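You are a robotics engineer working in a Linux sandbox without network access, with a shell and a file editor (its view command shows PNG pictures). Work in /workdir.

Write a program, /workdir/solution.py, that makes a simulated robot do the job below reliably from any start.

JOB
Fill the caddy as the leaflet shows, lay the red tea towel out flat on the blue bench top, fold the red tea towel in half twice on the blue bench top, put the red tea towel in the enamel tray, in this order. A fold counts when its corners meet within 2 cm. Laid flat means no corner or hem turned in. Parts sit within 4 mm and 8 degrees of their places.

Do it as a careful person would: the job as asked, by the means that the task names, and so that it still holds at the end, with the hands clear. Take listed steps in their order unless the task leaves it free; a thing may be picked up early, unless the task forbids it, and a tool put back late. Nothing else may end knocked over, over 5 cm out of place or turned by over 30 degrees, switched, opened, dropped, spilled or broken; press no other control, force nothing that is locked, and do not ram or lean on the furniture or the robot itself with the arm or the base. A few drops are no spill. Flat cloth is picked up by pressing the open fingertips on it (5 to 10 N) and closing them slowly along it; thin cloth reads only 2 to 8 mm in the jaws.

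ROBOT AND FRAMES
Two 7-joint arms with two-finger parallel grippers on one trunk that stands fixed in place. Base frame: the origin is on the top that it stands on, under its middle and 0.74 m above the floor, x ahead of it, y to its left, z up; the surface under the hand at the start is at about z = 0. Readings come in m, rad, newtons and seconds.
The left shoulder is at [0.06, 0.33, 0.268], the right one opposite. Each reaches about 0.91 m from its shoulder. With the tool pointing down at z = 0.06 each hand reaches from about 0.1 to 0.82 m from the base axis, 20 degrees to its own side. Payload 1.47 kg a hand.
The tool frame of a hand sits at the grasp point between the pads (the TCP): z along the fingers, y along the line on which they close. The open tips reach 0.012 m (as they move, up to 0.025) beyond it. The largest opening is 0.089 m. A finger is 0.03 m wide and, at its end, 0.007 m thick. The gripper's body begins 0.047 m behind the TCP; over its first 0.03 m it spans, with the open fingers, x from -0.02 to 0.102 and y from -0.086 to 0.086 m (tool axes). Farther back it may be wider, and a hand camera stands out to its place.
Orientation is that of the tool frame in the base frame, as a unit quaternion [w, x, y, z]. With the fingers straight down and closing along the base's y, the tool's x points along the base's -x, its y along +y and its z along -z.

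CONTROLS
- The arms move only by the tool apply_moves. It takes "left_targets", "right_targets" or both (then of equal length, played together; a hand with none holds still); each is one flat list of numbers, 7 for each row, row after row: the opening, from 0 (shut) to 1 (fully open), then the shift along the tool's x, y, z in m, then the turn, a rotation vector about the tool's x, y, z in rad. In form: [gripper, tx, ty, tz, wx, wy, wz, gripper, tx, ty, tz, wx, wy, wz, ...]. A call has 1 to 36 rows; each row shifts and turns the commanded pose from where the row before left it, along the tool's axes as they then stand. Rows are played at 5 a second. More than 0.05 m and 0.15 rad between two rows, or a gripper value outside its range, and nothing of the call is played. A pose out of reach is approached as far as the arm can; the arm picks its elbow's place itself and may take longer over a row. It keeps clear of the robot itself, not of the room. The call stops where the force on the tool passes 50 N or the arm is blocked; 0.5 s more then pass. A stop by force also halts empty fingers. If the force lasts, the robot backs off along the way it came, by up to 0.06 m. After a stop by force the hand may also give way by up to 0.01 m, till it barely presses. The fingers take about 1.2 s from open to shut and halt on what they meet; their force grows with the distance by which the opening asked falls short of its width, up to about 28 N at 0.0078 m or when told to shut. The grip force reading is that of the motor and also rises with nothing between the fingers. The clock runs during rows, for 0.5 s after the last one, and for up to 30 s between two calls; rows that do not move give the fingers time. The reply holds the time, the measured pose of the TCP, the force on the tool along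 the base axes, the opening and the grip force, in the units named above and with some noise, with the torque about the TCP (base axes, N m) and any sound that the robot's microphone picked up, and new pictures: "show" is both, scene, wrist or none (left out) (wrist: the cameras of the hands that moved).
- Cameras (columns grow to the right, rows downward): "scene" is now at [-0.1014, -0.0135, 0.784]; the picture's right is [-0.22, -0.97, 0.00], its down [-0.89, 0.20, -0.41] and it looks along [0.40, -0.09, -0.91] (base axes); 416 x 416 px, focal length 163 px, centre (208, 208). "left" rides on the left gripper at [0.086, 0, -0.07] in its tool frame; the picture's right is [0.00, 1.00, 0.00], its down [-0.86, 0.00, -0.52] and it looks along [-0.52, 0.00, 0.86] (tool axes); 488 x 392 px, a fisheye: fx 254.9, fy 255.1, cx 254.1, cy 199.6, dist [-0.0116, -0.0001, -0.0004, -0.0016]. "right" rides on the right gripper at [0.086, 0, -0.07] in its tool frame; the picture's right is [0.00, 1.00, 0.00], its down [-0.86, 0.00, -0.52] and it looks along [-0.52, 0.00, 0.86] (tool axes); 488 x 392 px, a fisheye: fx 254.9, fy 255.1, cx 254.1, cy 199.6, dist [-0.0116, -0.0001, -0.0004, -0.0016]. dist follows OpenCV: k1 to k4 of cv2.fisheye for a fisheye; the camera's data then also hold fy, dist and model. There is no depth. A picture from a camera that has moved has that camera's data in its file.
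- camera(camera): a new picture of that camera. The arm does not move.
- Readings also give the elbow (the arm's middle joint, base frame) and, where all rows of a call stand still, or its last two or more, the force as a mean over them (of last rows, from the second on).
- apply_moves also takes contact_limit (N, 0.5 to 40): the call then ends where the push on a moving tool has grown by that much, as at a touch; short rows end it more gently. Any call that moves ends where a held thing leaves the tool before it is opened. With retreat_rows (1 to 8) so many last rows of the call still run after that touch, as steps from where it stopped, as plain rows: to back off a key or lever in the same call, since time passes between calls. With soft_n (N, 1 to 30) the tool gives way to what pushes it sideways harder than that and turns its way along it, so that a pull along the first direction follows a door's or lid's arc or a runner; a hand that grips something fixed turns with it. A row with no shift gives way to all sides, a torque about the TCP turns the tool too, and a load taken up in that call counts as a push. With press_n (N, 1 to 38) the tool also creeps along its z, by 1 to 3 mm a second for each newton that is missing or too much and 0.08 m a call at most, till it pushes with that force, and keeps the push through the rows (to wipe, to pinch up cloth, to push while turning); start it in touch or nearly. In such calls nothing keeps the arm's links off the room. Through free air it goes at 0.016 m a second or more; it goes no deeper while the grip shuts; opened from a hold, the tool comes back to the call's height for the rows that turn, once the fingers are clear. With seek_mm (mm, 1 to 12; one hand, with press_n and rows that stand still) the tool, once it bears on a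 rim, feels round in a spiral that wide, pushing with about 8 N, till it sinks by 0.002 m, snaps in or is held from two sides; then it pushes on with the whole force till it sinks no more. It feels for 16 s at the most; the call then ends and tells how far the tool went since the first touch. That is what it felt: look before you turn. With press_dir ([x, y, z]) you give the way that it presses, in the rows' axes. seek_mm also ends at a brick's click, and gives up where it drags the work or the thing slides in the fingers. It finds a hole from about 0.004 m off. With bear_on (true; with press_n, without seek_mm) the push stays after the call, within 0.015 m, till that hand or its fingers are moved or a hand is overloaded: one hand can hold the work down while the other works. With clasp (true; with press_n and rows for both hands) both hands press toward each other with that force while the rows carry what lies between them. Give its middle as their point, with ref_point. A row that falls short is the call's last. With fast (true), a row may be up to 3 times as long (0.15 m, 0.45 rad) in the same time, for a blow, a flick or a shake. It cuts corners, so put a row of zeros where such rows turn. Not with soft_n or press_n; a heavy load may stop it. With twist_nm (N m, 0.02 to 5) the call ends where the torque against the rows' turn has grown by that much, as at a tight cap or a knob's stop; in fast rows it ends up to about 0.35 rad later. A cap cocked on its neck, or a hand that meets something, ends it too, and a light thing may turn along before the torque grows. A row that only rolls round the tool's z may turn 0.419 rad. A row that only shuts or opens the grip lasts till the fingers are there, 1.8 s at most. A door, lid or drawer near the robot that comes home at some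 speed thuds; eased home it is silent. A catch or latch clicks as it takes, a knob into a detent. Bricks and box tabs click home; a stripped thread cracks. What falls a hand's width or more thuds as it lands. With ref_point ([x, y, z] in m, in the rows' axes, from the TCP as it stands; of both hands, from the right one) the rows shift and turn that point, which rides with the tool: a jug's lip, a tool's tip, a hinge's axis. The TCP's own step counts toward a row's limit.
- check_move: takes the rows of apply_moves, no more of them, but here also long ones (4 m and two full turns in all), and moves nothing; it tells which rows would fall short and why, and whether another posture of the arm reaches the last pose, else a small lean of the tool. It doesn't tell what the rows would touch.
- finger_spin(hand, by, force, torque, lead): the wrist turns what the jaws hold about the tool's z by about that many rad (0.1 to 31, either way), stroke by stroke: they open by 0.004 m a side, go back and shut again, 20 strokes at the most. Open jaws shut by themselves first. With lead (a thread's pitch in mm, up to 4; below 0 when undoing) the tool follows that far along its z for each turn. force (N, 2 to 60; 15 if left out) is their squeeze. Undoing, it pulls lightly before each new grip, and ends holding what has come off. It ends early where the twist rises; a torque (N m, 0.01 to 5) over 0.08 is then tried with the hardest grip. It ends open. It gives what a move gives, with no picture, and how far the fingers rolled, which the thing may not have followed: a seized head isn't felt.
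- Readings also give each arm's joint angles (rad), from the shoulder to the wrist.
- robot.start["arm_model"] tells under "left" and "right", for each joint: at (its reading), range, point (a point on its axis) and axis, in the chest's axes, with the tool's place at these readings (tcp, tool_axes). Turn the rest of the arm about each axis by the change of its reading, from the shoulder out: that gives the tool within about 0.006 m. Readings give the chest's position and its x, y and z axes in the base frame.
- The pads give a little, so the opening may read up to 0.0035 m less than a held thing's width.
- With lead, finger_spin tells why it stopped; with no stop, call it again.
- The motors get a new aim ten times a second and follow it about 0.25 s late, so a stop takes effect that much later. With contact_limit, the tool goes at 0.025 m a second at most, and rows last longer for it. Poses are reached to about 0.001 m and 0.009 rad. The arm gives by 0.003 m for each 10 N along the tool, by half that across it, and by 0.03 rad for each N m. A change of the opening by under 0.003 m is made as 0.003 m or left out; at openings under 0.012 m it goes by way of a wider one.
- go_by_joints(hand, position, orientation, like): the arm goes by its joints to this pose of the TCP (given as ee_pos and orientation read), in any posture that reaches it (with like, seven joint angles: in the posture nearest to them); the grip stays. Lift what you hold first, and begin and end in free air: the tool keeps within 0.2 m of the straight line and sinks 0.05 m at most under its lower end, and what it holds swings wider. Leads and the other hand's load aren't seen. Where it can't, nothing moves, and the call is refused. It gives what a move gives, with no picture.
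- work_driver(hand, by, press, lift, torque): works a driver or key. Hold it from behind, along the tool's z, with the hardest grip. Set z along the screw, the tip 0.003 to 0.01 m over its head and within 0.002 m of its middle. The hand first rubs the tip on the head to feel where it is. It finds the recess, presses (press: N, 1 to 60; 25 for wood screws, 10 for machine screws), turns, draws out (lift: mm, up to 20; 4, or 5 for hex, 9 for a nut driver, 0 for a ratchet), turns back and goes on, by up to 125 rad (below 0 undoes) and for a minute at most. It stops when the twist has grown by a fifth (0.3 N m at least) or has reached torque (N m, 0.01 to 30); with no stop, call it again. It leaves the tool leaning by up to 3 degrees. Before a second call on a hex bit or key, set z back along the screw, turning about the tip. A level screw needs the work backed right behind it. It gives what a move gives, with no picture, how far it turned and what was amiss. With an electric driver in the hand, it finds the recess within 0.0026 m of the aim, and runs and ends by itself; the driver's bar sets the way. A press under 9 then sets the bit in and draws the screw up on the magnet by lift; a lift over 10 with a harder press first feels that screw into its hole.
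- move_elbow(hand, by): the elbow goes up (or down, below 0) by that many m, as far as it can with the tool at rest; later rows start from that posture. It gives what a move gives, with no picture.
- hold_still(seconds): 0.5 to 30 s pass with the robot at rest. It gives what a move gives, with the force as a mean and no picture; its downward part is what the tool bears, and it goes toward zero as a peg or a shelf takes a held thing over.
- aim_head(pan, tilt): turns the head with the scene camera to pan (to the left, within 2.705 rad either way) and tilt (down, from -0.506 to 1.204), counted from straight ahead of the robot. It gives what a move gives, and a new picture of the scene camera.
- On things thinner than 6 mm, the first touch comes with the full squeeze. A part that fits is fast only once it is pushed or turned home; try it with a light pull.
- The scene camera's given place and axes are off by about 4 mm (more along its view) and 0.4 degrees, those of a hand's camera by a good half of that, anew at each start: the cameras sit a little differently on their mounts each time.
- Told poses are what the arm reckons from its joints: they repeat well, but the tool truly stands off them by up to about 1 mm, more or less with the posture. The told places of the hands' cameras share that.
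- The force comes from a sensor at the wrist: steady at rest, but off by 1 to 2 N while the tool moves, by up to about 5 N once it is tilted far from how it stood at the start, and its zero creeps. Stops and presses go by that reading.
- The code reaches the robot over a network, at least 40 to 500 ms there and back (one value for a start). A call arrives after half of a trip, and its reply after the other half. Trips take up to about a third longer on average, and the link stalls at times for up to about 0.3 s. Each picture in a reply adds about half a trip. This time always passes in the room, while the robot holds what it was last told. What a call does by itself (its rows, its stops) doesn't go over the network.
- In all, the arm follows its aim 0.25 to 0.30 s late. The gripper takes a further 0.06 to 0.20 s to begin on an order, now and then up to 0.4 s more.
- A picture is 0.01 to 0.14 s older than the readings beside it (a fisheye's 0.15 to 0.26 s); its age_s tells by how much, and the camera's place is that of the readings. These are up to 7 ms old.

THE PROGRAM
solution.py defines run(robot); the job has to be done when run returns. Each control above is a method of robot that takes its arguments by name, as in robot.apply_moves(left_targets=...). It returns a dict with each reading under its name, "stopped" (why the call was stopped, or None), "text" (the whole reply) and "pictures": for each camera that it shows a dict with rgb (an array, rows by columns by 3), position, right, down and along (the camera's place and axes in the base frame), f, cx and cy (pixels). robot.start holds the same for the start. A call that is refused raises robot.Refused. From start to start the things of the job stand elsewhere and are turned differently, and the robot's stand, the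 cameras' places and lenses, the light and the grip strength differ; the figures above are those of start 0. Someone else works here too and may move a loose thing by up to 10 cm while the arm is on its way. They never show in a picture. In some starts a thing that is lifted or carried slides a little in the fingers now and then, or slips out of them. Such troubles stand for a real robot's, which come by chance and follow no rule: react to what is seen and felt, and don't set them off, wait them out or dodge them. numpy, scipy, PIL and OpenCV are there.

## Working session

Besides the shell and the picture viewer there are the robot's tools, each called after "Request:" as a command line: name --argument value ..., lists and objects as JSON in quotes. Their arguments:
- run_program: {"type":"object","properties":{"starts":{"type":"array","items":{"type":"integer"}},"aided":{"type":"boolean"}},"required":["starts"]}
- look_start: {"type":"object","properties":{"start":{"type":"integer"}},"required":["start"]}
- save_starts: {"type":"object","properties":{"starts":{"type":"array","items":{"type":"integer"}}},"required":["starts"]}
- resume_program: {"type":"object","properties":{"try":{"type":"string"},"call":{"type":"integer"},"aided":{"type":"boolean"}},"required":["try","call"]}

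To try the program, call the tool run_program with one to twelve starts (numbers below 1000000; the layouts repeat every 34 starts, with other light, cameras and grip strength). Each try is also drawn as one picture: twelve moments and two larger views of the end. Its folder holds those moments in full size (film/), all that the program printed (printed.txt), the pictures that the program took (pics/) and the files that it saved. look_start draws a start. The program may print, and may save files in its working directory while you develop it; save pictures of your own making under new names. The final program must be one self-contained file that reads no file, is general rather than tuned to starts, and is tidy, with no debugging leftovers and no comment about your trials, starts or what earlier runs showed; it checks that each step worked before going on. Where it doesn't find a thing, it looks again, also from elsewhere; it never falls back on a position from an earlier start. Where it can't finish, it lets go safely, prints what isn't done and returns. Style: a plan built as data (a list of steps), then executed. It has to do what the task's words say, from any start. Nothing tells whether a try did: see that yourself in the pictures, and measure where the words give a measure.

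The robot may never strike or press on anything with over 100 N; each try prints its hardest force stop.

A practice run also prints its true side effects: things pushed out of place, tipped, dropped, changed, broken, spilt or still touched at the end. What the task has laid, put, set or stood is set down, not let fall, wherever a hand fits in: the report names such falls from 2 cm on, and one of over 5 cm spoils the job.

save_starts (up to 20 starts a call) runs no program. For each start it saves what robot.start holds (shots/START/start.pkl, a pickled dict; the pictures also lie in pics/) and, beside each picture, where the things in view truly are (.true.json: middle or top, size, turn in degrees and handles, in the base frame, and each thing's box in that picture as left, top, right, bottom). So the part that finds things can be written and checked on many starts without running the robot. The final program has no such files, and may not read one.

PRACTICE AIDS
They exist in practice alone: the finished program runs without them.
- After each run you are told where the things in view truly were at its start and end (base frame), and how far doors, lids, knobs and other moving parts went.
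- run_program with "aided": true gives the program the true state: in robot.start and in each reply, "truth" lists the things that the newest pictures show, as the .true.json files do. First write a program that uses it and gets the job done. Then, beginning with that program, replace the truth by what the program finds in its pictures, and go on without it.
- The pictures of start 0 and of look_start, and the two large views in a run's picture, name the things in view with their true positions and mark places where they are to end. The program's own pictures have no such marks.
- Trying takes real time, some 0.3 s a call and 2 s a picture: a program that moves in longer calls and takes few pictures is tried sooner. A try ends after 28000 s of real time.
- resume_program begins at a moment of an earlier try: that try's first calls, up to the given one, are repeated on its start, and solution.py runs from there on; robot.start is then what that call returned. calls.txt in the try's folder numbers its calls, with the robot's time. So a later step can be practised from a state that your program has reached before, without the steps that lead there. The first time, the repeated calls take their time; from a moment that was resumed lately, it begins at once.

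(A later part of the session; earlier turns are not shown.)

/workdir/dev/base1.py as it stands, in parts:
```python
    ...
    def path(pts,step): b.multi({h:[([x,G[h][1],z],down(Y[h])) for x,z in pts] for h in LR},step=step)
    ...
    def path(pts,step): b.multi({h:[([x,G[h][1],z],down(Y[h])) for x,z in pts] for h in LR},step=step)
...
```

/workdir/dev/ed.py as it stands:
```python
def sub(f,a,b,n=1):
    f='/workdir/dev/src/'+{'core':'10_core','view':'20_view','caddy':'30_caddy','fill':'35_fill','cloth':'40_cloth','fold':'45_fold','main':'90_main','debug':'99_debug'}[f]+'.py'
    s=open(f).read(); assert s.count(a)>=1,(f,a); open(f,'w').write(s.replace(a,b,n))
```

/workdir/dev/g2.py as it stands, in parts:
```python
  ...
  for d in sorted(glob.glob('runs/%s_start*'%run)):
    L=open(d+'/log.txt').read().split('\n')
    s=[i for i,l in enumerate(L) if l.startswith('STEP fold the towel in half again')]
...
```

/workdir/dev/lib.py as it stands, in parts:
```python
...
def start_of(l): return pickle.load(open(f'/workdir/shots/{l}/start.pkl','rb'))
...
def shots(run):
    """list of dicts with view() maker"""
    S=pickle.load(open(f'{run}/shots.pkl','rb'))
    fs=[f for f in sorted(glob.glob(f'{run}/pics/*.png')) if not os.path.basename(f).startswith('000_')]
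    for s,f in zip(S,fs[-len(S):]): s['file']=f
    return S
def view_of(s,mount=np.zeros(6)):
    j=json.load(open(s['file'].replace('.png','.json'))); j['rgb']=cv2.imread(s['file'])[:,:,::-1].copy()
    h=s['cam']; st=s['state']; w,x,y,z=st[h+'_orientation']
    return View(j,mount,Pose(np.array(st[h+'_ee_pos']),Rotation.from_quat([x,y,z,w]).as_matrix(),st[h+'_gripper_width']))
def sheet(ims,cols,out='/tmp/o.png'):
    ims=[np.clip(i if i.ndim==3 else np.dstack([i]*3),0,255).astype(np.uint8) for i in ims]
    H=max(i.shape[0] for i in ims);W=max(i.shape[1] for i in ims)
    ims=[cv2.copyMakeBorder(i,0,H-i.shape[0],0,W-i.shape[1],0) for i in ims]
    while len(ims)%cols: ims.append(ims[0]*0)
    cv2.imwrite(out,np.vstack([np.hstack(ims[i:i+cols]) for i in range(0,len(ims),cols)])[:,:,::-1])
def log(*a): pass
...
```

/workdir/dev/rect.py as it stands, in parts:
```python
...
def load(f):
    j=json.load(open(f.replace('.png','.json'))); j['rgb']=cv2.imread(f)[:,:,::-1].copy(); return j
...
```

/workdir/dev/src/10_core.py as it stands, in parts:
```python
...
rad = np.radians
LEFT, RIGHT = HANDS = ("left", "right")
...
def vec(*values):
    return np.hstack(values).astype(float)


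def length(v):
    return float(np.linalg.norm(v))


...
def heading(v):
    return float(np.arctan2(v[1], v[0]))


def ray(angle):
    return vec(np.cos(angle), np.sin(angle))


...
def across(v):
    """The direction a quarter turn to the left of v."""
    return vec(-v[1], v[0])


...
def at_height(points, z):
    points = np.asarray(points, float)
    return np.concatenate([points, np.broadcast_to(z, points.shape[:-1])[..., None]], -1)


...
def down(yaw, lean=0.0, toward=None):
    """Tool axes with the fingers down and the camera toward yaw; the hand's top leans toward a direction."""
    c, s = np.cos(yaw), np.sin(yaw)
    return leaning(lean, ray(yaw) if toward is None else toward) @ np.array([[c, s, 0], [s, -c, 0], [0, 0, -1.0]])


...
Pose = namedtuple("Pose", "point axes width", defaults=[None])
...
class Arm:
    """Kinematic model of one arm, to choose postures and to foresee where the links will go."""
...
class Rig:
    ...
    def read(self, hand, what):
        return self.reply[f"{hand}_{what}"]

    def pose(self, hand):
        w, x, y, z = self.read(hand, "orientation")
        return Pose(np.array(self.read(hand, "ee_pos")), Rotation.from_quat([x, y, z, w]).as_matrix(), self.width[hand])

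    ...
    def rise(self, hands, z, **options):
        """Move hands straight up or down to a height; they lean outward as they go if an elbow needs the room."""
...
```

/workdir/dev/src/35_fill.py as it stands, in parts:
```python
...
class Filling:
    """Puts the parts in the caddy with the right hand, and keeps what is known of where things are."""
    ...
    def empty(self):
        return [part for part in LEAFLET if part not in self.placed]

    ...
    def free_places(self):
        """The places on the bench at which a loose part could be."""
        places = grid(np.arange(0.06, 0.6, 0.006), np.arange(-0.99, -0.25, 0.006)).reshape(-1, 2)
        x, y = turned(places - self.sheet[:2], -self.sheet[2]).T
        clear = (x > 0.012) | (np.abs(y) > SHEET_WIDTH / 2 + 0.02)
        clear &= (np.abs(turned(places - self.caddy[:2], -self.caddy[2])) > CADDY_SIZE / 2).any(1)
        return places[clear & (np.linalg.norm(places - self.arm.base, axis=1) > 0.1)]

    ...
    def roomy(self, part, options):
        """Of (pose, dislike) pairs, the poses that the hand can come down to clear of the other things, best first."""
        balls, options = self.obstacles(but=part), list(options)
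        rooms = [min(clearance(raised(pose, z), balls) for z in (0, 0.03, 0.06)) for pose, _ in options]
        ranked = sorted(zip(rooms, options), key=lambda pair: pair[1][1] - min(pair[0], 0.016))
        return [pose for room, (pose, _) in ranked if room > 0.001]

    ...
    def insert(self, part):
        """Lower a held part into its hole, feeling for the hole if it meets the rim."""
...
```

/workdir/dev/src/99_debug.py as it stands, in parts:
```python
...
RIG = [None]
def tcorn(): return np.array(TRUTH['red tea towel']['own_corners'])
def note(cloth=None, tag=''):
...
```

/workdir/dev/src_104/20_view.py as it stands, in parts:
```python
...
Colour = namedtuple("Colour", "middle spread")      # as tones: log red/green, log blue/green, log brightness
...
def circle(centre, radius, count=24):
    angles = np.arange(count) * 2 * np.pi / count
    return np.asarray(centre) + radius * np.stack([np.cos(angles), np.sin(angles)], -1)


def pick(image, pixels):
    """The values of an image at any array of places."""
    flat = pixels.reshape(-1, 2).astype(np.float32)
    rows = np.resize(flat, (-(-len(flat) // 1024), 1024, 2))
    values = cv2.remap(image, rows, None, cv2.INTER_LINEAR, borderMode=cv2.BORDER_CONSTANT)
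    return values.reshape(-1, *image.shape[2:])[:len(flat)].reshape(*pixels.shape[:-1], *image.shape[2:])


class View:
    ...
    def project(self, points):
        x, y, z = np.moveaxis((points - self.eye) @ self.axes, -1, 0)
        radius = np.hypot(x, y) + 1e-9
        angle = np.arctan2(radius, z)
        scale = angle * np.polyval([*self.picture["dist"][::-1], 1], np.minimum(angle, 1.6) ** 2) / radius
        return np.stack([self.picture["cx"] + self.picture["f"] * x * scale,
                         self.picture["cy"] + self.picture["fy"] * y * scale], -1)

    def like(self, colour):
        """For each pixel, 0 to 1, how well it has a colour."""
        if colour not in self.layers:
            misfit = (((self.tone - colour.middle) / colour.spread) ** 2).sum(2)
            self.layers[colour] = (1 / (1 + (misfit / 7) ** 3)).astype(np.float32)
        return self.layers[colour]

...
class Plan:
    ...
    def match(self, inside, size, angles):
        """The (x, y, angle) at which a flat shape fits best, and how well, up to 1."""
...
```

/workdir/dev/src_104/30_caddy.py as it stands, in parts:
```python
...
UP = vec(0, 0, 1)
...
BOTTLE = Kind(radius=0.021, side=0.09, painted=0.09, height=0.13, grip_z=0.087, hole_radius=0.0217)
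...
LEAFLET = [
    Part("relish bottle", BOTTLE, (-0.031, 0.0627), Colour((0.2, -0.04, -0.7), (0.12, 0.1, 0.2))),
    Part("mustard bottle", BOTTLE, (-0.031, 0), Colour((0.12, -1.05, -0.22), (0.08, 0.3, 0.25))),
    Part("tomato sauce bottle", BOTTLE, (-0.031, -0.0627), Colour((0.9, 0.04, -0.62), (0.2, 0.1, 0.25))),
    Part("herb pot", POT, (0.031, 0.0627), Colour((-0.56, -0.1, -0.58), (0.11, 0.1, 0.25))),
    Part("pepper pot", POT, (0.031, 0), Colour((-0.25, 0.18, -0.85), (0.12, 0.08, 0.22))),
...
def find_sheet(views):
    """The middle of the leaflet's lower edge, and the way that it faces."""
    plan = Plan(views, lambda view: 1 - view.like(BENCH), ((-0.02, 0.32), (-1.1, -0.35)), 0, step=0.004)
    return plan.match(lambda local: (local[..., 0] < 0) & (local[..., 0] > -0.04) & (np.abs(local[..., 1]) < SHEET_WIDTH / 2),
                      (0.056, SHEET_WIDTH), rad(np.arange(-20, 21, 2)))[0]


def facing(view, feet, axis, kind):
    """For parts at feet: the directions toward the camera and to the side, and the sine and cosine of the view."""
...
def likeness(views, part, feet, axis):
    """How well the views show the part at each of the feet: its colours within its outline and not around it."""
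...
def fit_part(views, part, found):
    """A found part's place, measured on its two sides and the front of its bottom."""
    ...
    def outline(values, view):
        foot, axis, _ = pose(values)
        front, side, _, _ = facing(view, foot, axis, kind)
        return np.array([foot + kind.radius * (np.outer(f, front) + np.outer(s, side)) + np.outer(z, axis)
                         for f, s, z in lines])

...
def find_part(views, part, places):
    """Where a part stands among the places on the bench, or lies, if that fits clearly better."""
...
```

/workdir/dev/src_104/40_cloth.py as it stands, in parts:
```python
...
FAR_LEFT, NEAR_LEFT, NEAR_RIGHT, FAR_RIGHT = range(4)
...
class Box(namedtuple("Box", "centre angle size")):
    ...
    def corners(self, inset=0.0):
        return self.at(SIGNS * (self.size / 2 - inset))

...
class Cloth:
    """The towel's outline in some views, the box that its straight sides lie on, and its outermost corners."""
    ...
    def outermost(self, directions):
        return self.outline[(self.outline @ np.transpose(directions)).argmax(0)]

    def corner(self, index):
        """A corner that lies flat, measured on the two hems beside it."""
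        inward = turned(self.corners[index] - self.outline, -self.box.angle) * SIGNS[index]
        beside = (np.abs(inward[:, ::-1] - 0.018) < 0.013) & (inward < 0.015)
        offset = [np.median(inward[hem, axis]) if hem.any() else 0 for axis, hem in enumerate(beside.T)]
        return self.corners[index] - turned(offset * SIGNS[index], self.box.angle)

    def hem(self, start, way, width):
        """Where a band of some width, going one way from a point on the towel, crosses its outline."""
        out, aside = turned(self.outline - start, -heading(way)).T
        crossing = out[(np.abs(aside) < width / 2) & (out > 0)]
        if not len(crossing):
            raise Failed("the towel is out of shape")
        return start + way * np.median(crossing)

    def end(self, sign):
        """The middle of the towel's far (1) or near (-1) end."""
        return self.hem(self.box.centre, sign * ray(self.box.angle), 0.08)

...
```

View /tmp/o.png

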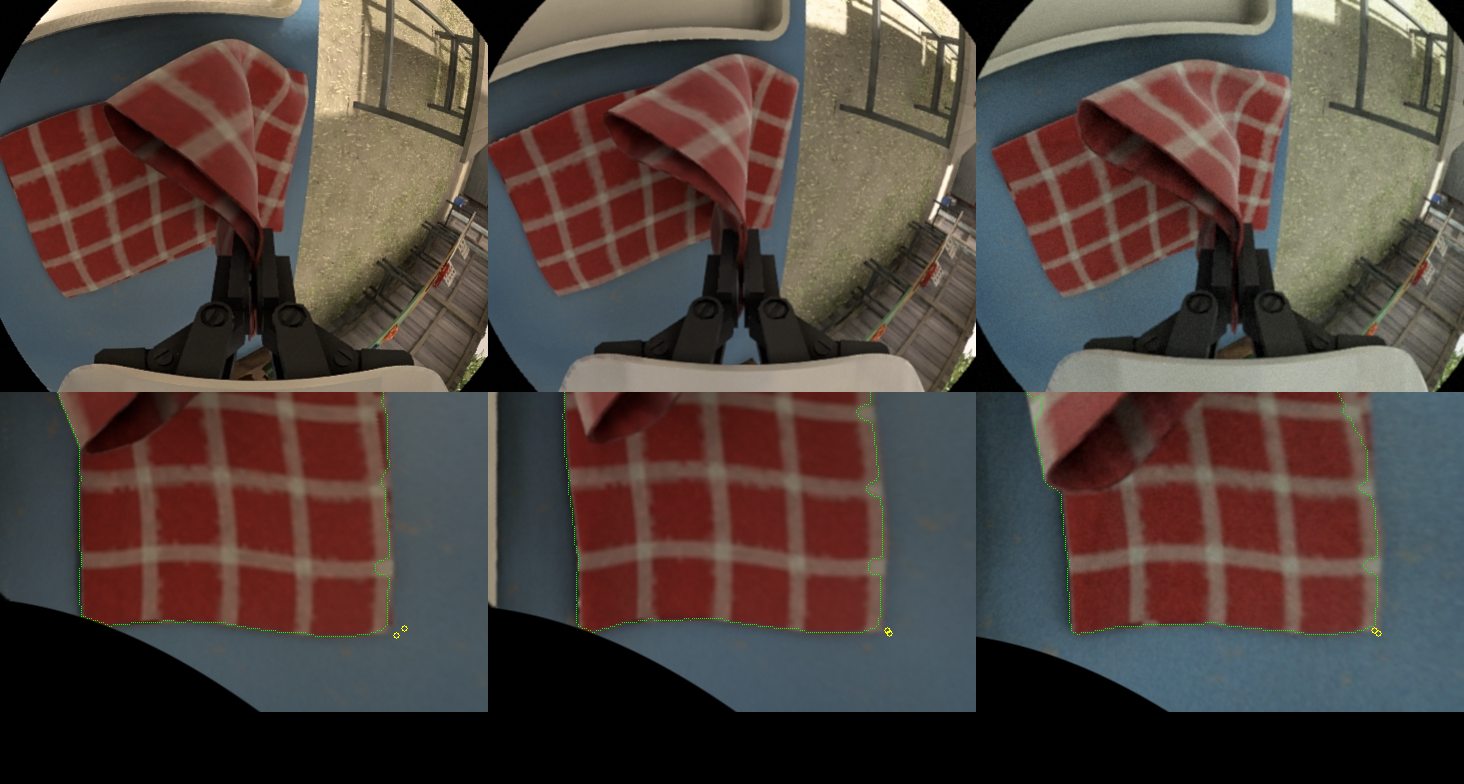

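```bash
cd /workdir; cat > /tmp/a.py <<'E'
import sys,re,ast; sys.path.insert(0,'dev')
from lib import *
for d in sorted(glob.glob('runs/11[23]_start*'))+sorted(glob.glob('runs/104_start*')):
    L=open(d+'/log.txt').read().split('\n')
    ii=[k for k,l in enumerate(L) if l.startswith('BELOW')]
    if len(ii)<3: continue
    i=ii[-1]; n=int(L[i-1].split()[2]); S=shots(d); j=json.load(open(S[n]['file'].replace('.png','.json')))
    calls=open(d+'/calls.txt').read().split('\n')
    ts=[float(re.search(r'([\d.]+) s',c).group(1)) if re.search(r'([\d.]+) s',c) else None for c in calls]
    cam=[ts[k]-ts[k-1] for k,c in enumerate(calls) if 'camera' in c and k and ts[k] and ts[k-1]]
    v=view_of(S[n],S[n]['mount']); c=Cloth([v]); t=np.array(S[n]['truth']['red tea towel']['own_corners']); t=t[np.argsort(t[:,0])[:2]]
    o=c.outermost(vec(-1,-1)); band=c.outline[(np.abs(c.outline[:,0]-o[0]-0.02)<0.015)&(c.outline[:,1]<o[1]+0.03)]
    print(d[5:],'age',j.get('age_s'),'cam call %.2f'%np.median(cam) if cam else calls[3],'err y %.1f  hem %.1f  x %.1f'%(1000*(o[1]-t[:,1].min()),1000*(np.percentile(band[:,1],20)-t[:,1].min()),1000*(o[0]-t[:,0].min())), np.round(1000*S[n]['mount'],1))
E
python3 /tmp/a.py
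```

```text
112_start310 age 0.214 cam call 0.30 err y 1.0  hem 0.0  x 3.0 [ 1.   0.4 -0.8 -1.2  0.7 -1. ]
112_start400 age 0.222 cam call 0.10 err y 2.0  hem -1.0  x 6.0 [ 0.4  1.3 -4.7 -3.9 -1.9 -2.9]
112_start401 age 0.225 cam call 0.20 err y 2.0  hem 0.0  x 0.0 [ 1.8  2.   0.3 -3.8  0.7 -0.7]
112_start402 age 0.227 cam call 0.10 err y 2.0  hem 2.0  x 6.0 [ 1.3 -0.8  1.9 -2.9  5.4  1.2]
112_start403 age 0.176 cam call 0.20 err y 6.0  hem 4.0  x 3.0 [-0.1 -3.1 -0.9 -6.7 -0.5 -1.4]
112_start404 age 0.183 cam call 0.30 err y 3.0  hem -1.0  x 8.0 [ 1.8 -0.2  0.1 -1.6 -0.7 -3.7]
112_start405 age 0.219 cam call 0.20 err y 8.0  hem 8.0  x 3.0 [-1.3 -1.6 -0.3  4.   3.5  4.1]
112_start406 age 0.244 cam call 0.40 err y 5.0  hem 2.2  x 4.0 [-1.  -2.   1.2 -6.9  4.3  2.6]
112_start407 age 0.189 cam call 0.10 err y 5.0  hem 4.0  x 1.0 [ 0.8 -3.   1.8 -2.1  3.6 -0.6]
112_start408 age 0.246 cam call 0.20 err y 3.0  hem 3.0  x 5.0 [ 0.8  0.6 -0.1  2.2 -0.2  1.9]
112_start409 age 0.209 cam call 0.50 err y 3.0  hem 2.0  x 4.0 [-0.1  0.1  1.3 -1.5  0.1  0.5]
112_start410 age 0.199 cam call 0.10 err y 5.0  hem 4.0  x 4.0 [-0.7 -0.9  0.4 -3.9 -0.1  0.3]
113_start412 age 0.234 cam call 0.10 err y 1.0  hem -3.0  x 1.0 [ 0.4  1.5  0.6 -4.1  1.9  2. ]
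113_start413 age 0.177 cam call 0.10 err y 0.0  hem -1.0  x 0.0 [-1.9  1.4 -0.5 -2.1 -0.5  4. ]
113_start414 age 0.199 cam call 0.20 err y 4.0  hem 0.0  x 4.0 [-0.3 -0.9  6.  -7.2  1.5 -0.2]
113_start415 age 0.229 cam call 0.20 err y 4.0  hem 1.0  x 3.0 [-0.3  1.4 -4.  -1.4  1.5  2.1]
113_start419 age 0.19 cam call 0.10 err y 11.0  hem 7.4  x 2.0 [-0.5 -1.   6.4 -2.5  1.8  1.6]
113_start422 age 0.173 cam call 0.30 err y 3.0  hem 0.0  x 2.0 [ 0.7 -0.7 -0.9 -1.  -1.8 -2.2]
113_start426 age 0.184 cam call 0.10 err y 7.0  hem 4.0  x 2.0 [-0.5 -2.9 -1.4 -5.9  6.1  8. ]
113_start428 age 0.249 cam call 0.20 err y 1.0  hem 0.0  x 1.0 [ 1.4  2.7 -1.2 -1.1 -1.  -1.5]
113_start431 age 0.243 cam call 0.20 err y 0.0  hem -1.0  x 1.0 [ 1.4  0.1  2.6 -2.7  1.1 -1.1]
113_start435 age 0.19 cam call 0.30 err y 2.0  hem 0.0  x 3.0 [-1.7  0.7 -1.1 -3.8  1.2  2.4]
113_start441 age 0.218 cam call 0.20 err y 4.0  hem 3.0  x 2.0 [ 1.1  0.5  2.7 -1.1  4.   1.2]
104_start1025 age 0.241 cam call 0.10 err y 4.0  hem -1.0  x 1.0 [-0.   1.5  0.9 -2.  -4.1 -4. ]
104_start1026 age 0.218 cam call 0.30 err y 3.0  hem -2.0  x 4.0 [-0.1  1.   1.1 -4.4  5.2  2.2]
104_start1035 age 0.179 cam call 0.10 err y 7.0  hem 5.0  x 2.0 [-0.9  0.9  3.4 -4.8 -3.6 -0.6]
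104_start1040 age 0.182 cam call 0.10 err y 4.0  hem 0.0  x 1.0 [ 1.3 -1.5  4.7 -0.3 -0.5 -2.2]
104_start1041 age 0.236 cam call 0.10 err y 2.0  hem -1.0  x 3.0 [-0.6  0.3 -1.5  1.  -0.   1.3]
104_start313 age 0.176 cam call 0.10 err y 2.0  hem 0.0  x 1.0 [ 1.5 -0.4  4.3 -2.9  3.8  0.6]
104_start314 age 0.232 cam call 0.10 err y 6.0  hem 3.0  x 1.0 [0.6 0.3 0.9 2.2 2.6 2.6]
104_start318 age 0.202 cam call 0.20 err y 1.0  hem 0.0  x 1.0 [ 0.1  0.3  0.2 -5.4 -0.9 -2.4]
104_start329 age 0.176 cam call 0.10 err y 4.0  hem 1.0  x 3.0 [ 0.7 -1.  -0.6 -0.7 -1.6 -1.9]
```

```bash
cd /workdir; cat > /tmp/a.py <<'E'
import sys,re,ast; sys.path.insert(0,'dev')
from lib import *
R=[]
for d in sorted(glob.glob('runs/11[23]_start*'))+sorted(glob.glob('runs/104_start*'))+sorted(glob.glob('runs/092_start*')):
    L=open(d+'/log.txt').read().split('\n')
    s=[i for i,l in enumerate(L) if l.startswith('STEP fold the towel in half again')]
    if not s: continue
    n=int([l for l in L[:s[-1]] if ' pic ' in l][-1].split()[2]); S=shots(d)
    v=view_of(S[n],S[n]['mount']); c=Cloth([v]); t=np.array(S[n]['truth']['red tea towel']['own_corners']); t=t[np.argsort(t[:,0])]
    a=ray(c.box.angle); l=across(a); y=t[2:,1].mean()
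    try: r=[c.hem(c.end(-1)+k*a,-l,w)[1]-y for k,w in ((0.2,0.05),(0.35,0.05),(0.4,0.05),(0.42,0.02),(0.435,0.02))]+[c.corners[FAR_RIGHT][1]-y,c.corner(FAR_RIGHT)[1]-y,t[2,1]-t[3,1],t[2:,2].mean(),t[2:,0].mean()-t[:2,0].mean()-0.45,c.corner(NEAR_RIGHT)[1]-t[:2,1].mean()]
    except Failed: continue
    R.append(r); print('%14s'%d[5:],np.round(1000*np.array(r)).astype(int))
print(1000*np.mean(R,0),1000*np.std(R,0))
E
python3 /tmp/a.py
```

```text
  112_start310 [-7 -3  2  5  5  6  5 -2 -2  6  0]
  112_start400 [-6 -5  0  3  7  3  3 -3 -4  4  1]
  112_start401 [ 3  4  0  2  0  4  0  6  2 -3 -7]
  112_start402 [-12 -10  -3  -2  45   0  -1  -5  -5   6  -1]
  112_start403 [-5 -3  2  3  4  4  4 -2 -3  7  4]
  112_start404 [ 5  3  1  0  4  4  3  1  0  8 -7]
  112_start405 [-6 -6  1  1  4  4  3  1 -4  6  3]
  112_start406 [ 1 -1  1  2  1  1  1 -4 -2  8  3]
  112_start407 [-6 -6 -5 -2  5  6  5 -6 -4  4  4]
  112_start408 [-13  -9  -5   3   3   5   3   2  -2   5   2]
  112_start409 [-9 -9 -8 -2  0  1  0  2 -2  8  4]
  112_start410 [-8 -7 -5  0  3  3  3  0 -4  6  1]
  113_start412 [-8 -6  0  1  1  1  1  0 -2  7 -1]
  113_start413 [-11  -8  -3  -3  -3  -2  -3  -4  -2   8  -4]
  113_start414 [-5 -4  3  4 10  7  7 -2 -5  6 -1]
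  113_start415 [-8 -6 -2 -2 42  1  1  2 -6  6  0]
  113_start419 [-12 -10  -6   0   3   3   3   0  -3   6   4]
  113_start422 [-9 -6 -1  2  2  3  2 -2 -2  6  1]
  113_start426 [-8 -1 -2  0  0  0 -1  2 -1  2  2]
  113_start428 [-4 -2 -2 -2 44  0  0  3 -3  7  2]
  113_start431 [-8 -5 -2 -2 44  1  1  1 -6  4 -1]
  113_start435 [-6 -6 -4  3  3  4  3  2 -2  6  0]
  113_start441 [-12 -10  -7   2  27   1   1   0  -2  -2  -1]
 104_start1025 [-6 -4  2  2  5  6  5 -1 -4  6  2]
 104_start1026 [-7 -6  0  3  4  3  3 -2 -3  7  3]
 104_start1035 [-4 -4  2  4 50  5  4 -1 -4  6  4]
 104_start1040 [-6  1  0  2  4  5  4 -2 -2  6 -1]
 104_start1041 [-12  -9  -7  -4   3   4   3  -5  -2   8   0]
  104_start313 [-7 -5 -1 -1 41  4  2  0 -7  4  1]
  104_start314 [-10  -7  -5  -2  37  -2  -3  -7  -6   5   0]
  104_start318 [-9 -7 -1  0  1  1  1 -2 -2  7  0]
  104_start329 [-4 -3  0 -1 45  4  3  3 -6  6  1]
  092_start306 [-13 -10  -2   0  -1  -1  -1  -3  -2   6   1]
  092_start307 [-5 -2 -1 -2  3  1  1  3 -5  6  3]
  092_start310 [-6 -3  2  4  4  6  4 -3 -2  8  0]
  092_start313 [-8 -7 -1  4 40  7  4  0 -7  5 -2]
  092_start314 [-11  -7  -5  -5  -2  -4  -4  -6  -4   5   5]
  092_start316 [-6 -5  0  3  1  2  0 -1 -1  7  0]
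  092_start318 [-4 -2  1  1  4  4  4 -1 -2  6  0]
  092_start320 [-3 -3  3  5  6  7  6 -4 -2  6 -2]
  092_start322 [-7 -7 -5  1  3  3  3  3 -2  5  2]
  092_start324 [-4 -1 -2 -2 -1 -1 -2  4 -2  5 -2]
  092_start329 [-8 -7 -2  1 43  4  3 -3 -5  6  2]
  092_start333 [-2 -3 -2  3  3  3  2 -1 -1  8 -2]
[-6.9093 -5.0783 -1.7163  0.5261 12.2736  2.5341  1.8472 -0.8409 -3.0455  5.4432  0.4108] [ 3.8692  3.3     2.8899  2.4386 17.2503  2.6033  2.3974  2.8915  1.695   2.0428  2.5928]
```

```bash
cd /workdir; python3 /tmp/a.py > /tmp/far.txt; python3 dev/g2.py 092,104,112,113 > /tmp/g2.txt; cat > /tmp/b.py <<'E'
import re,numpy as np
F={l.split()[0].replace('_start',':'):[int(x) for x in re.findall(r'-?\d+',l.split('[')[1])] for l in open('/tmp/far.txt') if '_start' in l}
rows=[]
for l in open('/tmp/g2.txt'):
    k=l.split()[0]
    if k not in F or k in('112:401','112:404'): continue
    v=[float(x) for x in re.findall(r'-?\d+\.?\d*',l.split('ang')[1])]
    rows.append((k[:3],v,F[k]))
runs=np.array([r[0] for r in rows]); V=np.array([r[1] for r in rows]); F=np.array([r[2] for r in rows])
def s(e):
    m={r:e[runs==r].mean().round(1) for r in set(runs)}; return np.std(e-[m[r] for r in runs]).round(1),m
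e=V[:,9]
print('now',s(e)); 
for name,j in (('0.2',0),('0.35',1),('0.42',3),('corners',5),('corner',6)): print(name,s(e-(F[:,j]-F[:,2])))
print('no low move',s(e+V[:,7]), 'corner + no low move',s(e+V[:,7]-(F[:,6]-F[:,2])))
print(np.corrcoef(np.c_[V[:,7],V[:,1],V[:,2],V[:,3],V[:,4],F[:,2]-F[:,6],F[:,0]-F[:,6]].T)[0].round(2))
E
python3 /tmp/b.py
```

```text
now (np.float64(4.8), {np.str_('112'): np.float64(-1.3), np.str_('104'): np.float64(8.8), np.str_('092'): np.float64(-1.4), np.str_('113'): np.float64(4.2)})
0.2 (np.float64(4.9), {np.str_('112'): np.float64(3.8), np.str_('104'): np.float64(14.9), np.str_('092'): np.float64(3.8), np.str_('113'): np.float64(10.1)})
0.35 (np.float64(4.4), {np.str_('112'): np.float64(2.6), np.str_('104'): np.float64(12.6), np.str_('092'): np.float64(2.2), np.str_('113'): np.float64(7.6)})
0.42 (np.float64(5.6), {np.str_('112'): np.float64(-4.4), np.str_('104'): np.float64(7.3), np.str_('092'): np.float64(-3.7), np.str_('113'): np.float64(1.5)})
corners (np.float64(6.1), {np.str_('112'): np.float64(-6.6), np.str_('104'): np.float64(4.3), np.str_('092'): np.float64(-5.2), np.str_('113'): np.float64(0.1)})
corner (np.float64(5.9), {np.str_('112'): np.float64(-5.9), np.str_('104'): np.float64(5.2), np.str_('092'): np.float64(-4.2), np.str_('113'): np.float64(0.5)})
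no low move (np.float64(3.7), {np.str_('112'): np.float64(-5.3), np.str_('104'): np.float64(3.2), np.str_('092'): np.float64(-3.0), np.str_('113'): np.float64(-1.5)}) corner + no low move (np.float64(4.0), {np.str_('112'): np.float64(-9.9), np.str_('104'): np.float64(-0.3), np.str_('092'): np.float64(-5.8), np.str_('113'): np.float64(-5.3)})
[ 1.   -0.14  0.14  0.48  0.21 -0.34 -0.2 ]
```

```bash
cd /workdir; cat > /tmp/a.py <<'E'
import sys,re,ast; sys.path.insert(0,'dev')
from lib import *
import pickle
cases=[]
for d in sorted(glob.glob('runs/*_start*')):
    if int(d[5:8])<40 or not os.path.exists(d+'/log.txt') or not os.path.exists(d+'/shots.pkl'): continue
    L=open(d+'/log.txt').read().split('\n'); seen=set()
    for i,l in enumerate(L):
        m=re.match(r'FOUND (\w+ pot) .* tilt (9\d|8\d)',l)
        if m and m[1] not in seen:
            seen.add(m[1]); pics=[int(x.split()[2]) for x in L[:i] if re.match(r'  #\d+ pic \d+',x)][-3:]
            cases.append((d,m[1],pics,l))
out=[]
for d,name,pics,l in cases:
    S=shots(d); part=[p for p in LEAFLET if p.name==name][0]
    if S[pics[0]].get('mount') is None: mount=np.zeros(6)
    else: mount=S[pics[-1]]['mount']
    t=S[pics[-1]]['truth'][name]; V=[view_of(S[n],mount) for n in pics]; c=np.array(t['centre'])
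    axes=at_height(circle((0,0),1,48),0); sc=[likeness(V,part,(c-a*0.035)[None],a)[0] for a in axes]; a=axes[np.argmax(sc)]; foot=c-a*0.035
    T=[]
    for v in V:
        f,s,_,_=facing(v,foot,a,part.kind)
        T+=[pick(v.tone,v.project(np.array([foot+0.016*(np.cos(b)*f+np.sin(b)*s)+z*0.046*a for b in (-.8,0,.8) for z in (.1,.35,.6,.9)])))]
    T=np.vstack(T)
    others=[round(float(max(likeness(V,p,(c-b*0.035)[None],b)[0] for b in (a,-a))),2) for p in LEAFLET[3:]]
    print(d[5:],name,'score %.2f'%max(sc),others,'tone',np.median(T,0).round(2),np.percentile(T,15,0).round(2),np.percentile(T,85,0).round(2),part.colour.middle)
    out.append((d,name,pics,foot,a))
pickle.dump(out,open('/tmp/lying.pkl','wb'))
E
python3 /tmp/a.py
```

```text
062_start21 herb pot score 0.54 [0.54, 0.08, 0.16] tone [-0.43 -0.25 -0.28] [-0.52 -0.4  -0.49] [-0.31 -0.02 -0.08] (-0.56, -0.1, -0.58)
062_start21 pepper pot score 0.50 [0.18, 0.5, 0.68] tone [-0.08  0.08 -0.48] [-0.16  0.05 -0.66] [-0.05  0.15 -0.13] (-0.25, 0.18, -0.85)
062_start21 salt pot score 0.69 [0.01, 0.03, 0.69] tone [-0.06  0.03  0.24] [-0.1   0.02 -0.24] [-0.05  0.06  0.46] (-0.11, 0.07, 0.05)
063_start1 pepper pot score 0.43 [0.17, 0.43, 0.73] tone [-0.09  0.07 -0.39] [-0.14  0.04 -0.58] [-0.07  0.1  -0.13] (-0.25, 0.18, -0.85)
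071_start6 pepper pot score 0.46 [0.18, 0.46, 0.65] tone [-0.11  0.07 -0.35] [-0.24  0.05 -0.6 ] [-0.09  0.17 -0.02] (-0.25, 0.18, -0.85)
074_start6 salt pot score 0.85 [0.15, 0.14, 0.85] tone [-0.11  0.04  0.36] [-0.15  0.02 -0.08] [-0.1   0.09  0.48] (-0.11, 0.07, 0.05)
078_start43 pepper pot score 0.55 [0.16, 0.55, 0.5] tone [-0.1   0.08 -0.58] [-0.17  0.06 -0.75] [-0.07  0.15 -0.26] (-0.25, 0.18, -0.85)
089_start221 herb pot score 0.41 [0.41, 0.03, 0.14] tone [-0.43 -0.24 -0.08] [-0.51 -0.35 -0.23] [-0.2  -0.07  0.32] (-0.56, -0.1, -0.58)
090_start322 salt pot score 0.80 [0.14, 0.04, 0.8] tone [-0.05  0.03  0.23] [-0.1  0.   0. ] [0.   0.05 0.47] (-0.11, 0.07, 0.05)
094_start1026 pepper pot score 0.54 [0.19, 0.54, 0.69] tone [-0.1   0.06 -0.49] [-0.15  0.04 -0.7 ] [-0.09  0.09 -0.09] (-0.25, 0.18, -0.85)
104_start310 herb pot score 0.44 [0.44, 0.09, 0.13] tone [-0.41 -0.22 -0.09] [-0.55 -0.39 -0.33] [-0.26 -0.09  0.36] (-0.56, -0.1, -0.58)
104_start314 salt pot score 0.86 [0.13, 0.03, 0.86] tone [-0.07  0.04  0.3 ] [-0.11  0.03  0.  ] [0.   0.07 0.43] (-0.11, 0.07, 0.05)
104_start333 salt pot score 0.55 [0.12, 0.13, 0.55] tone [-0.08  0.02  0.1 ] [-0.14 -0.01 -0.32] [0.76 0.1  0.53] (-0.11, 0.07, 0.05)
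113_start413 salt pot score 0.87 [0.14, 0.08, 0.87] tone [-0.09  0.04  0.31] [-0.17  0.02 -0.04] [-0.07  0.11  0.48] (-0.11, 0.07, 0.05)
113_start419 herb pot score 0.38 [0.38, -0.1, 0.11] tone [-0.45 -0.3  -0.33] [-0.56 -0.48 -0.55] [-0.34 -0.11 -0.08] (-0.56, -0.1, -0.58)
113_start426 herb pot score 0.39 [0.39, 0.02, 0.11] tone [-0.44 -0.28 -0.15] [-0.49 -0.36 -0.4 ] [-0.36 -0.1   0.04] (-0.56, -0.1, -0.58)
113_start431 pepper pot score 0.61 [0.18, 0.61, 0.59] tone [-0.09  0.07 -0.54] [-0.19  0.05 -0.64] [-0.06  0.16 -0.05] (-0.25, 0.18, -0.85)
113_start435 salt pot score 0.84 [0.14, 0.13, 0.84] tone [-0.08  0.03  0.36] [-0.13  0.02  0.03] [-0.07  0.12  0.53] (-0.11, 0.07, 0.05)
113_start438 pepper pot score 0.44 [0.16, 0.44, 0.65] tone [-0.09  0.06 -0.42] [-0.13  0.03 -0.66] [-0.06  0.09 -0.23] (-0.25, 0.18, -0.85)
113_start441 salt pot score 0.83 [0.14, 0.13, 0.83] tone [-0.07  0.04  0.46] [-0.09  0.03  0.27] [-0.06  0.05  0.56] (-0.11, 0.07, 0.05)
```

```bash
cd /workdir/dev; python3 - <<'E'
from ed import sub
sub('caddy','''def likeness(views, part, feet, axis):''','''def flank_colour(part, axis):
    """A lying part's flank is lit by the sky and looks lighter and less blue."""
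    middle, spread = part.colour
    return part.colour if axis[2] or part.kind is BOTTLE else Colour(tuple(middle + spread * vec(1, -1.3, 1.4)), spread)


def likeness(views, part, feet, axis):''')
sub('caddy','body, lid = view.like(part.colour),','body, lid = view.like(flank_colour(part, axis)),')
sub('caddy','''def likeliest(views, part, feet, axes):
    scores = np.array([likeness(views, part, feet, axis) for axis in axes])
''','''def middle_of(part, foot, axis):
    return (foot + axis * part.kind.side / 2)[..., :2]


def likeliest(views, part, feet, axes, taken=()):
    """The best of some places and directions for a part, leaving out those at the middles of other parts."""
    scores = np.array([likeness(views, part, feet, axis)
                       - sum(np.linalg.norm(middle_of(part, feet, axis) - other, axis=1) < 0.025 for other in taken)
                       for axis in axes])
''')
sub('caddy','def find_part(views, part, places):','def find_part(views, part, places, taken=()):')
sub('caddy','at_height(places, 0), [UP])','at_height(places, 0), [UP], taken)')
sub('caddy','at_height(circle((0, 0), 1, 24), 0))','at_height(circle((0, 0), 1, 24), 0), taken)')
sub('caddy','''    return fit_part(views, part, best)
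''','''    return fit_part(views, part, best)


def find_parts(views, parts, places):
    """Where each part is; of two that seem to be in one place, the less likely one is sought elsewhere."""
    finds, taken = {part: find_part(views, part, places) for part in parts}, []
    for part in sorted(parts, key=lambda part: -finds[part].score):
        if any(length(middle_of(part, *finds[part][:2]) - other) < 0.025 for other in taken):
            finds[part] = find_part(views, part, places, taken)
        taken.append(middle_of(part, *finds[part][:2]))
    return finds
''')
sub('fill','finds = {part: find_part(self.views, part, self.free_places()) for part in self.empty()}','finds = find_parts(self.views, self.empty(), self.free_places())')
sub('fill','''        rig.rise([RIGHT], pose.point[2] - 0.01, step=0.01, contact_limit=3)
''','''        if not rig.rise([RIGHT], pose.point[2] + 0.007, step=0.01, contact_limit=3):
            rig.rise([RIGHT], pose.point[2] - 0.01, step=0.002, contact_limit=3)
''')
sub('fill','''vec((foot + axis * kind.side / 2)[:2], 0.028), self''','''vec(middle_of(part, foot, axis), 0.027), self''')
sub('fill','''        grasps = self.roomy(part, [(Pose(middle + along * axis, down(heading(axis) + half, lean), 2 * kind.radius + 0.02),
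                                    0.015 * abs(lean) + 0.1 * abs(along))''','''        grasps = self.roomy(part, [(Pose(middle + along * axis + 0.012 * abs(lean) * UP, down(heading(axis) + half, lean),
                                         2 * kind.radius + 0.02), 0.015 * abs(lean) + 0.1 * abs(along))''')
sub('fold','(0.04, 0.008, 0.025, -20), (0.026, -0.006, 0.016, -20), (0.021, -0.006, 0.016, -20))','(0.04, 0.007, 0.025, -20), (0.027, -0.007, 0.016, -20), (0.022, -0.007, 0.016, -20))')
E
cd ..; cat > /tmp/c.py <<'E'
import sys,re,ast,time; sys.path.insert(0,'dev')
from lib import *
for d,name,pics,foot,a in pickle.load(open('/tmp/lying.pkl','rb')):
    S=shots(d); mount=S[pics[-1]].get('mount'); mount=np.zeros(6) if mount is None else mount
    T=S[pics[-1]]['truth']; V=[view_of(S[n],mount) for n in pics]
    f=Filling.__new__(Filling); f.arm=Arm(start_of(0),RIGHT); k=T['sauce caddy']; f.caddy=vec(k['centre'][:2],rad(k['yaw']%180-90)); f.sheet=find_sheet(V)
    parts=[p for p in LEAFLET[3:] if p.name in T and abs(T[p.name]['centre'][2]-0.043)>0.003]
    t0=time.time(); F=find_parts(V,parts,f.free_places())
    part=[p for p in LEAFLET if p.name==name][0]; c=foot+a*.035
    print(d[5:],name,[round(float(max(likeness(V,p,(c-b*0.035)[None],b)[0] for b in (a,-a))),2) for p in LEAFLET[3:]],'|',' '.join('%s %.2f %s e%.0f'%(p.name[:4],x.score,'up' if x.axis[2] else 'ly%+.1f'%(x.axis@a),1000*length(x.foot+x.axis*.035-T[p.name]['centre'])) for p,x in F.items()),'%.1fs'%(time.time()-t0))
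E
OMP_NUM_THREADS=1 python3 /tmp/c.py
```

```text
062_start21 herb pot [0.76, 0.08, 0.18] | herb 0.82 ly+1.0 e1 pepp 0.71 up e4 salt 0.64 up e2 4.8s
062_start21 pepper pot [0.2, 0.68, 0.45] | pepp 0.71 ly+1.0 e2 salt 0.61 up e1 5.3s
062_start21 salt pot [0.05, 0.25, 0.66] | salt 0.61 up e27 3.0s
063_start1 pepper pot [0.2, 0.61, 0.48] | pepp 0.69 ly+1.0 e1 salt 0.77 up e2 3.3s
071_start6 pepper pot [0.19, 0.58, 0.43] | pepp 0.66 ly+1.0 e0 salt 0.86 up e2 2.7s
074_start6 salt pot [0.2, 0.28, 0.86] | salt 0.94 ly-1.0 e1 2.5s
078_start43 pepper pot [0.16, 0.61, 0.31] | pepp 0.65 ly+1.0 e3 salt 0.75 up e1 2.6s
089_start221 herb pot [0.67, 0.0, 0.25] | herb 0.70 ly+1.0 e1 pepp 0.84 up e2 salt 0.88 up e8 2.9s
090_start322 salt pot [0.18, 0.19, 0.91] | salt 0.91 ly+1.0 e2 2.2s
094_start1026 pepper pot [0.21, 0.62, 0.47] | pepp 0.65 ly+1.0 e1 salt 0.72 ly-0.3 e258 5.8s
104_start310 herb pot [0.72, 0.03, 0.26] | herb 0.84 ly+1.0 e2 pepp 0.78 up e3 salt 0.89 up e1 3.6s
104_start314 salt pot [0.18, 0.23, 0.89] | salt 0.93 ly+1.0 e5 2.6s
104_start333 salt pot [0.15, 0.23, 0.72] | salt 0.62 ly-0.9 e249 2.2s
113_start413 salt pot [0.2, 0.25, 0.92] | salt 0.95 ly-1.0 e2 2.1s
113_start419 herb pot [0.56, -0.04, 0.12] | herb 0.75 ly+1.0 e1 pepp 0.86 up e2 salt 0.75 up e1 2.6s
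113_start426 herb pot [0.6, -0.06, 0.16] | herb 0.77 ly+1.0 e2 pepp 0.84 up e4 salt 0.81 up e2 2.3s
113_start431 pepper pot [0.18, 0.65, 0.42] | pepp 0.71 ly+1.0 e3 salt 0.79 up e3 2.4s
113_start435 salt pot [0.19, 0.22, 0.91] | salt 0.95 ly+1.0 e3 2.1s
113_start438 pepper pot [0.18, 0.61, 0.41] | pepp 0.63 ly+1.0 e1 salt 0.83 up e1 2.2s
113_start441 salt pot [0.18, 0.2, 0.98] | salt 0.98 ly+1.0 e0 2.3s
```

```bash
cd /workdir; cat > /tmp/d.py <<'E'
import sys,re,ast,time; sys.path.insert(0,'dev')
from lib import *
ims=[]
for d,name,pics,foot,a in pickle.load(open('/tmp/lying.pkl','rb')):
    if (d[5:],name[:4]) not in (('062_start21','salt'),('094_start1026','pepp'),('104_start333','salt')): continue
    S=shots(d); mount=S[pics[-1]].get('mount'); mount=np.zeros(6) if mount is None else mount
    T=S[pics[-1]]['truth']; V=[view_of(S[n],mount) for n in pics]
    f=Filling.__new__(Filling); f.arm=Arm(start_of(0),RIGHT); k=T['sauce caddy']; f.caddy=vec(k['centre'][:2],rad(k['yaw']%180-90)); f.sheet=find_sheet(V)
    x=find_part(V,LEAFLET[5],f.free_places()); print(x,T['salt pot']['centre'],f.sheet,likeliest(V,LEAFLET[5],at_height(f.free_places(),0),[UP]))
    for v in V:
        im=v.picture['rgb'].copy(); p,q,t=v.project(np.array([x.foot,x.foot+.07*x.axis,T['salt pot']['centre']])).astype(int)
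        cv2.line(im,tuple(p),tuple(q),(255,0,255)); cv2.circle(im,tuple(t),25,(255,255,0)); ims.append(im)
sheet(ims,3)
E
OMP_NUM_THREADS=1 python3 /tmp/d.py
```

```text
Found(foot=array([ 0.1666, -0.7585,  0.    ]), axis=array([0., 0., 1.]), score=np.float64(0.6135962361877447)) [0.148, -0.756, 0.016] [ 0.096  -0.716   0.0349] Found(foot=array([ 0.168, -0.756,  0.   ]), axis=array([0., 0., 1.]), score=np.float64(0.5562619427156634))
Found(foot=array([ 0.2502, -0.4692,  0.016 ]), axis=array([-0.9586,  0.2848,  0.    ]), score=np.float64(0.7236405166707787)) [0.267, -0.712, 0.035] [ 0.208  -0.652  -0.1047] Found(foot=array([ 0.264, -0.714,  0.   ]), axis=array([0., 0., 1.]), score=np.float64(0.5519858980631589))
Found(foot=array([ 0.1993, -0.7688,  0.016 ]), axis=array([-0.1614, -0.9869,  0.    ]), score=np.float64(0.6230518606929838)) [0.427, -0.723, 0.05] [ 0.164  -0.62    0.2094] Found(foot=array([ 0.42 , -0.738,  0.   ]), axis=array([0., 0., 1.]), score=np.float64(0.24120499952978072))
```

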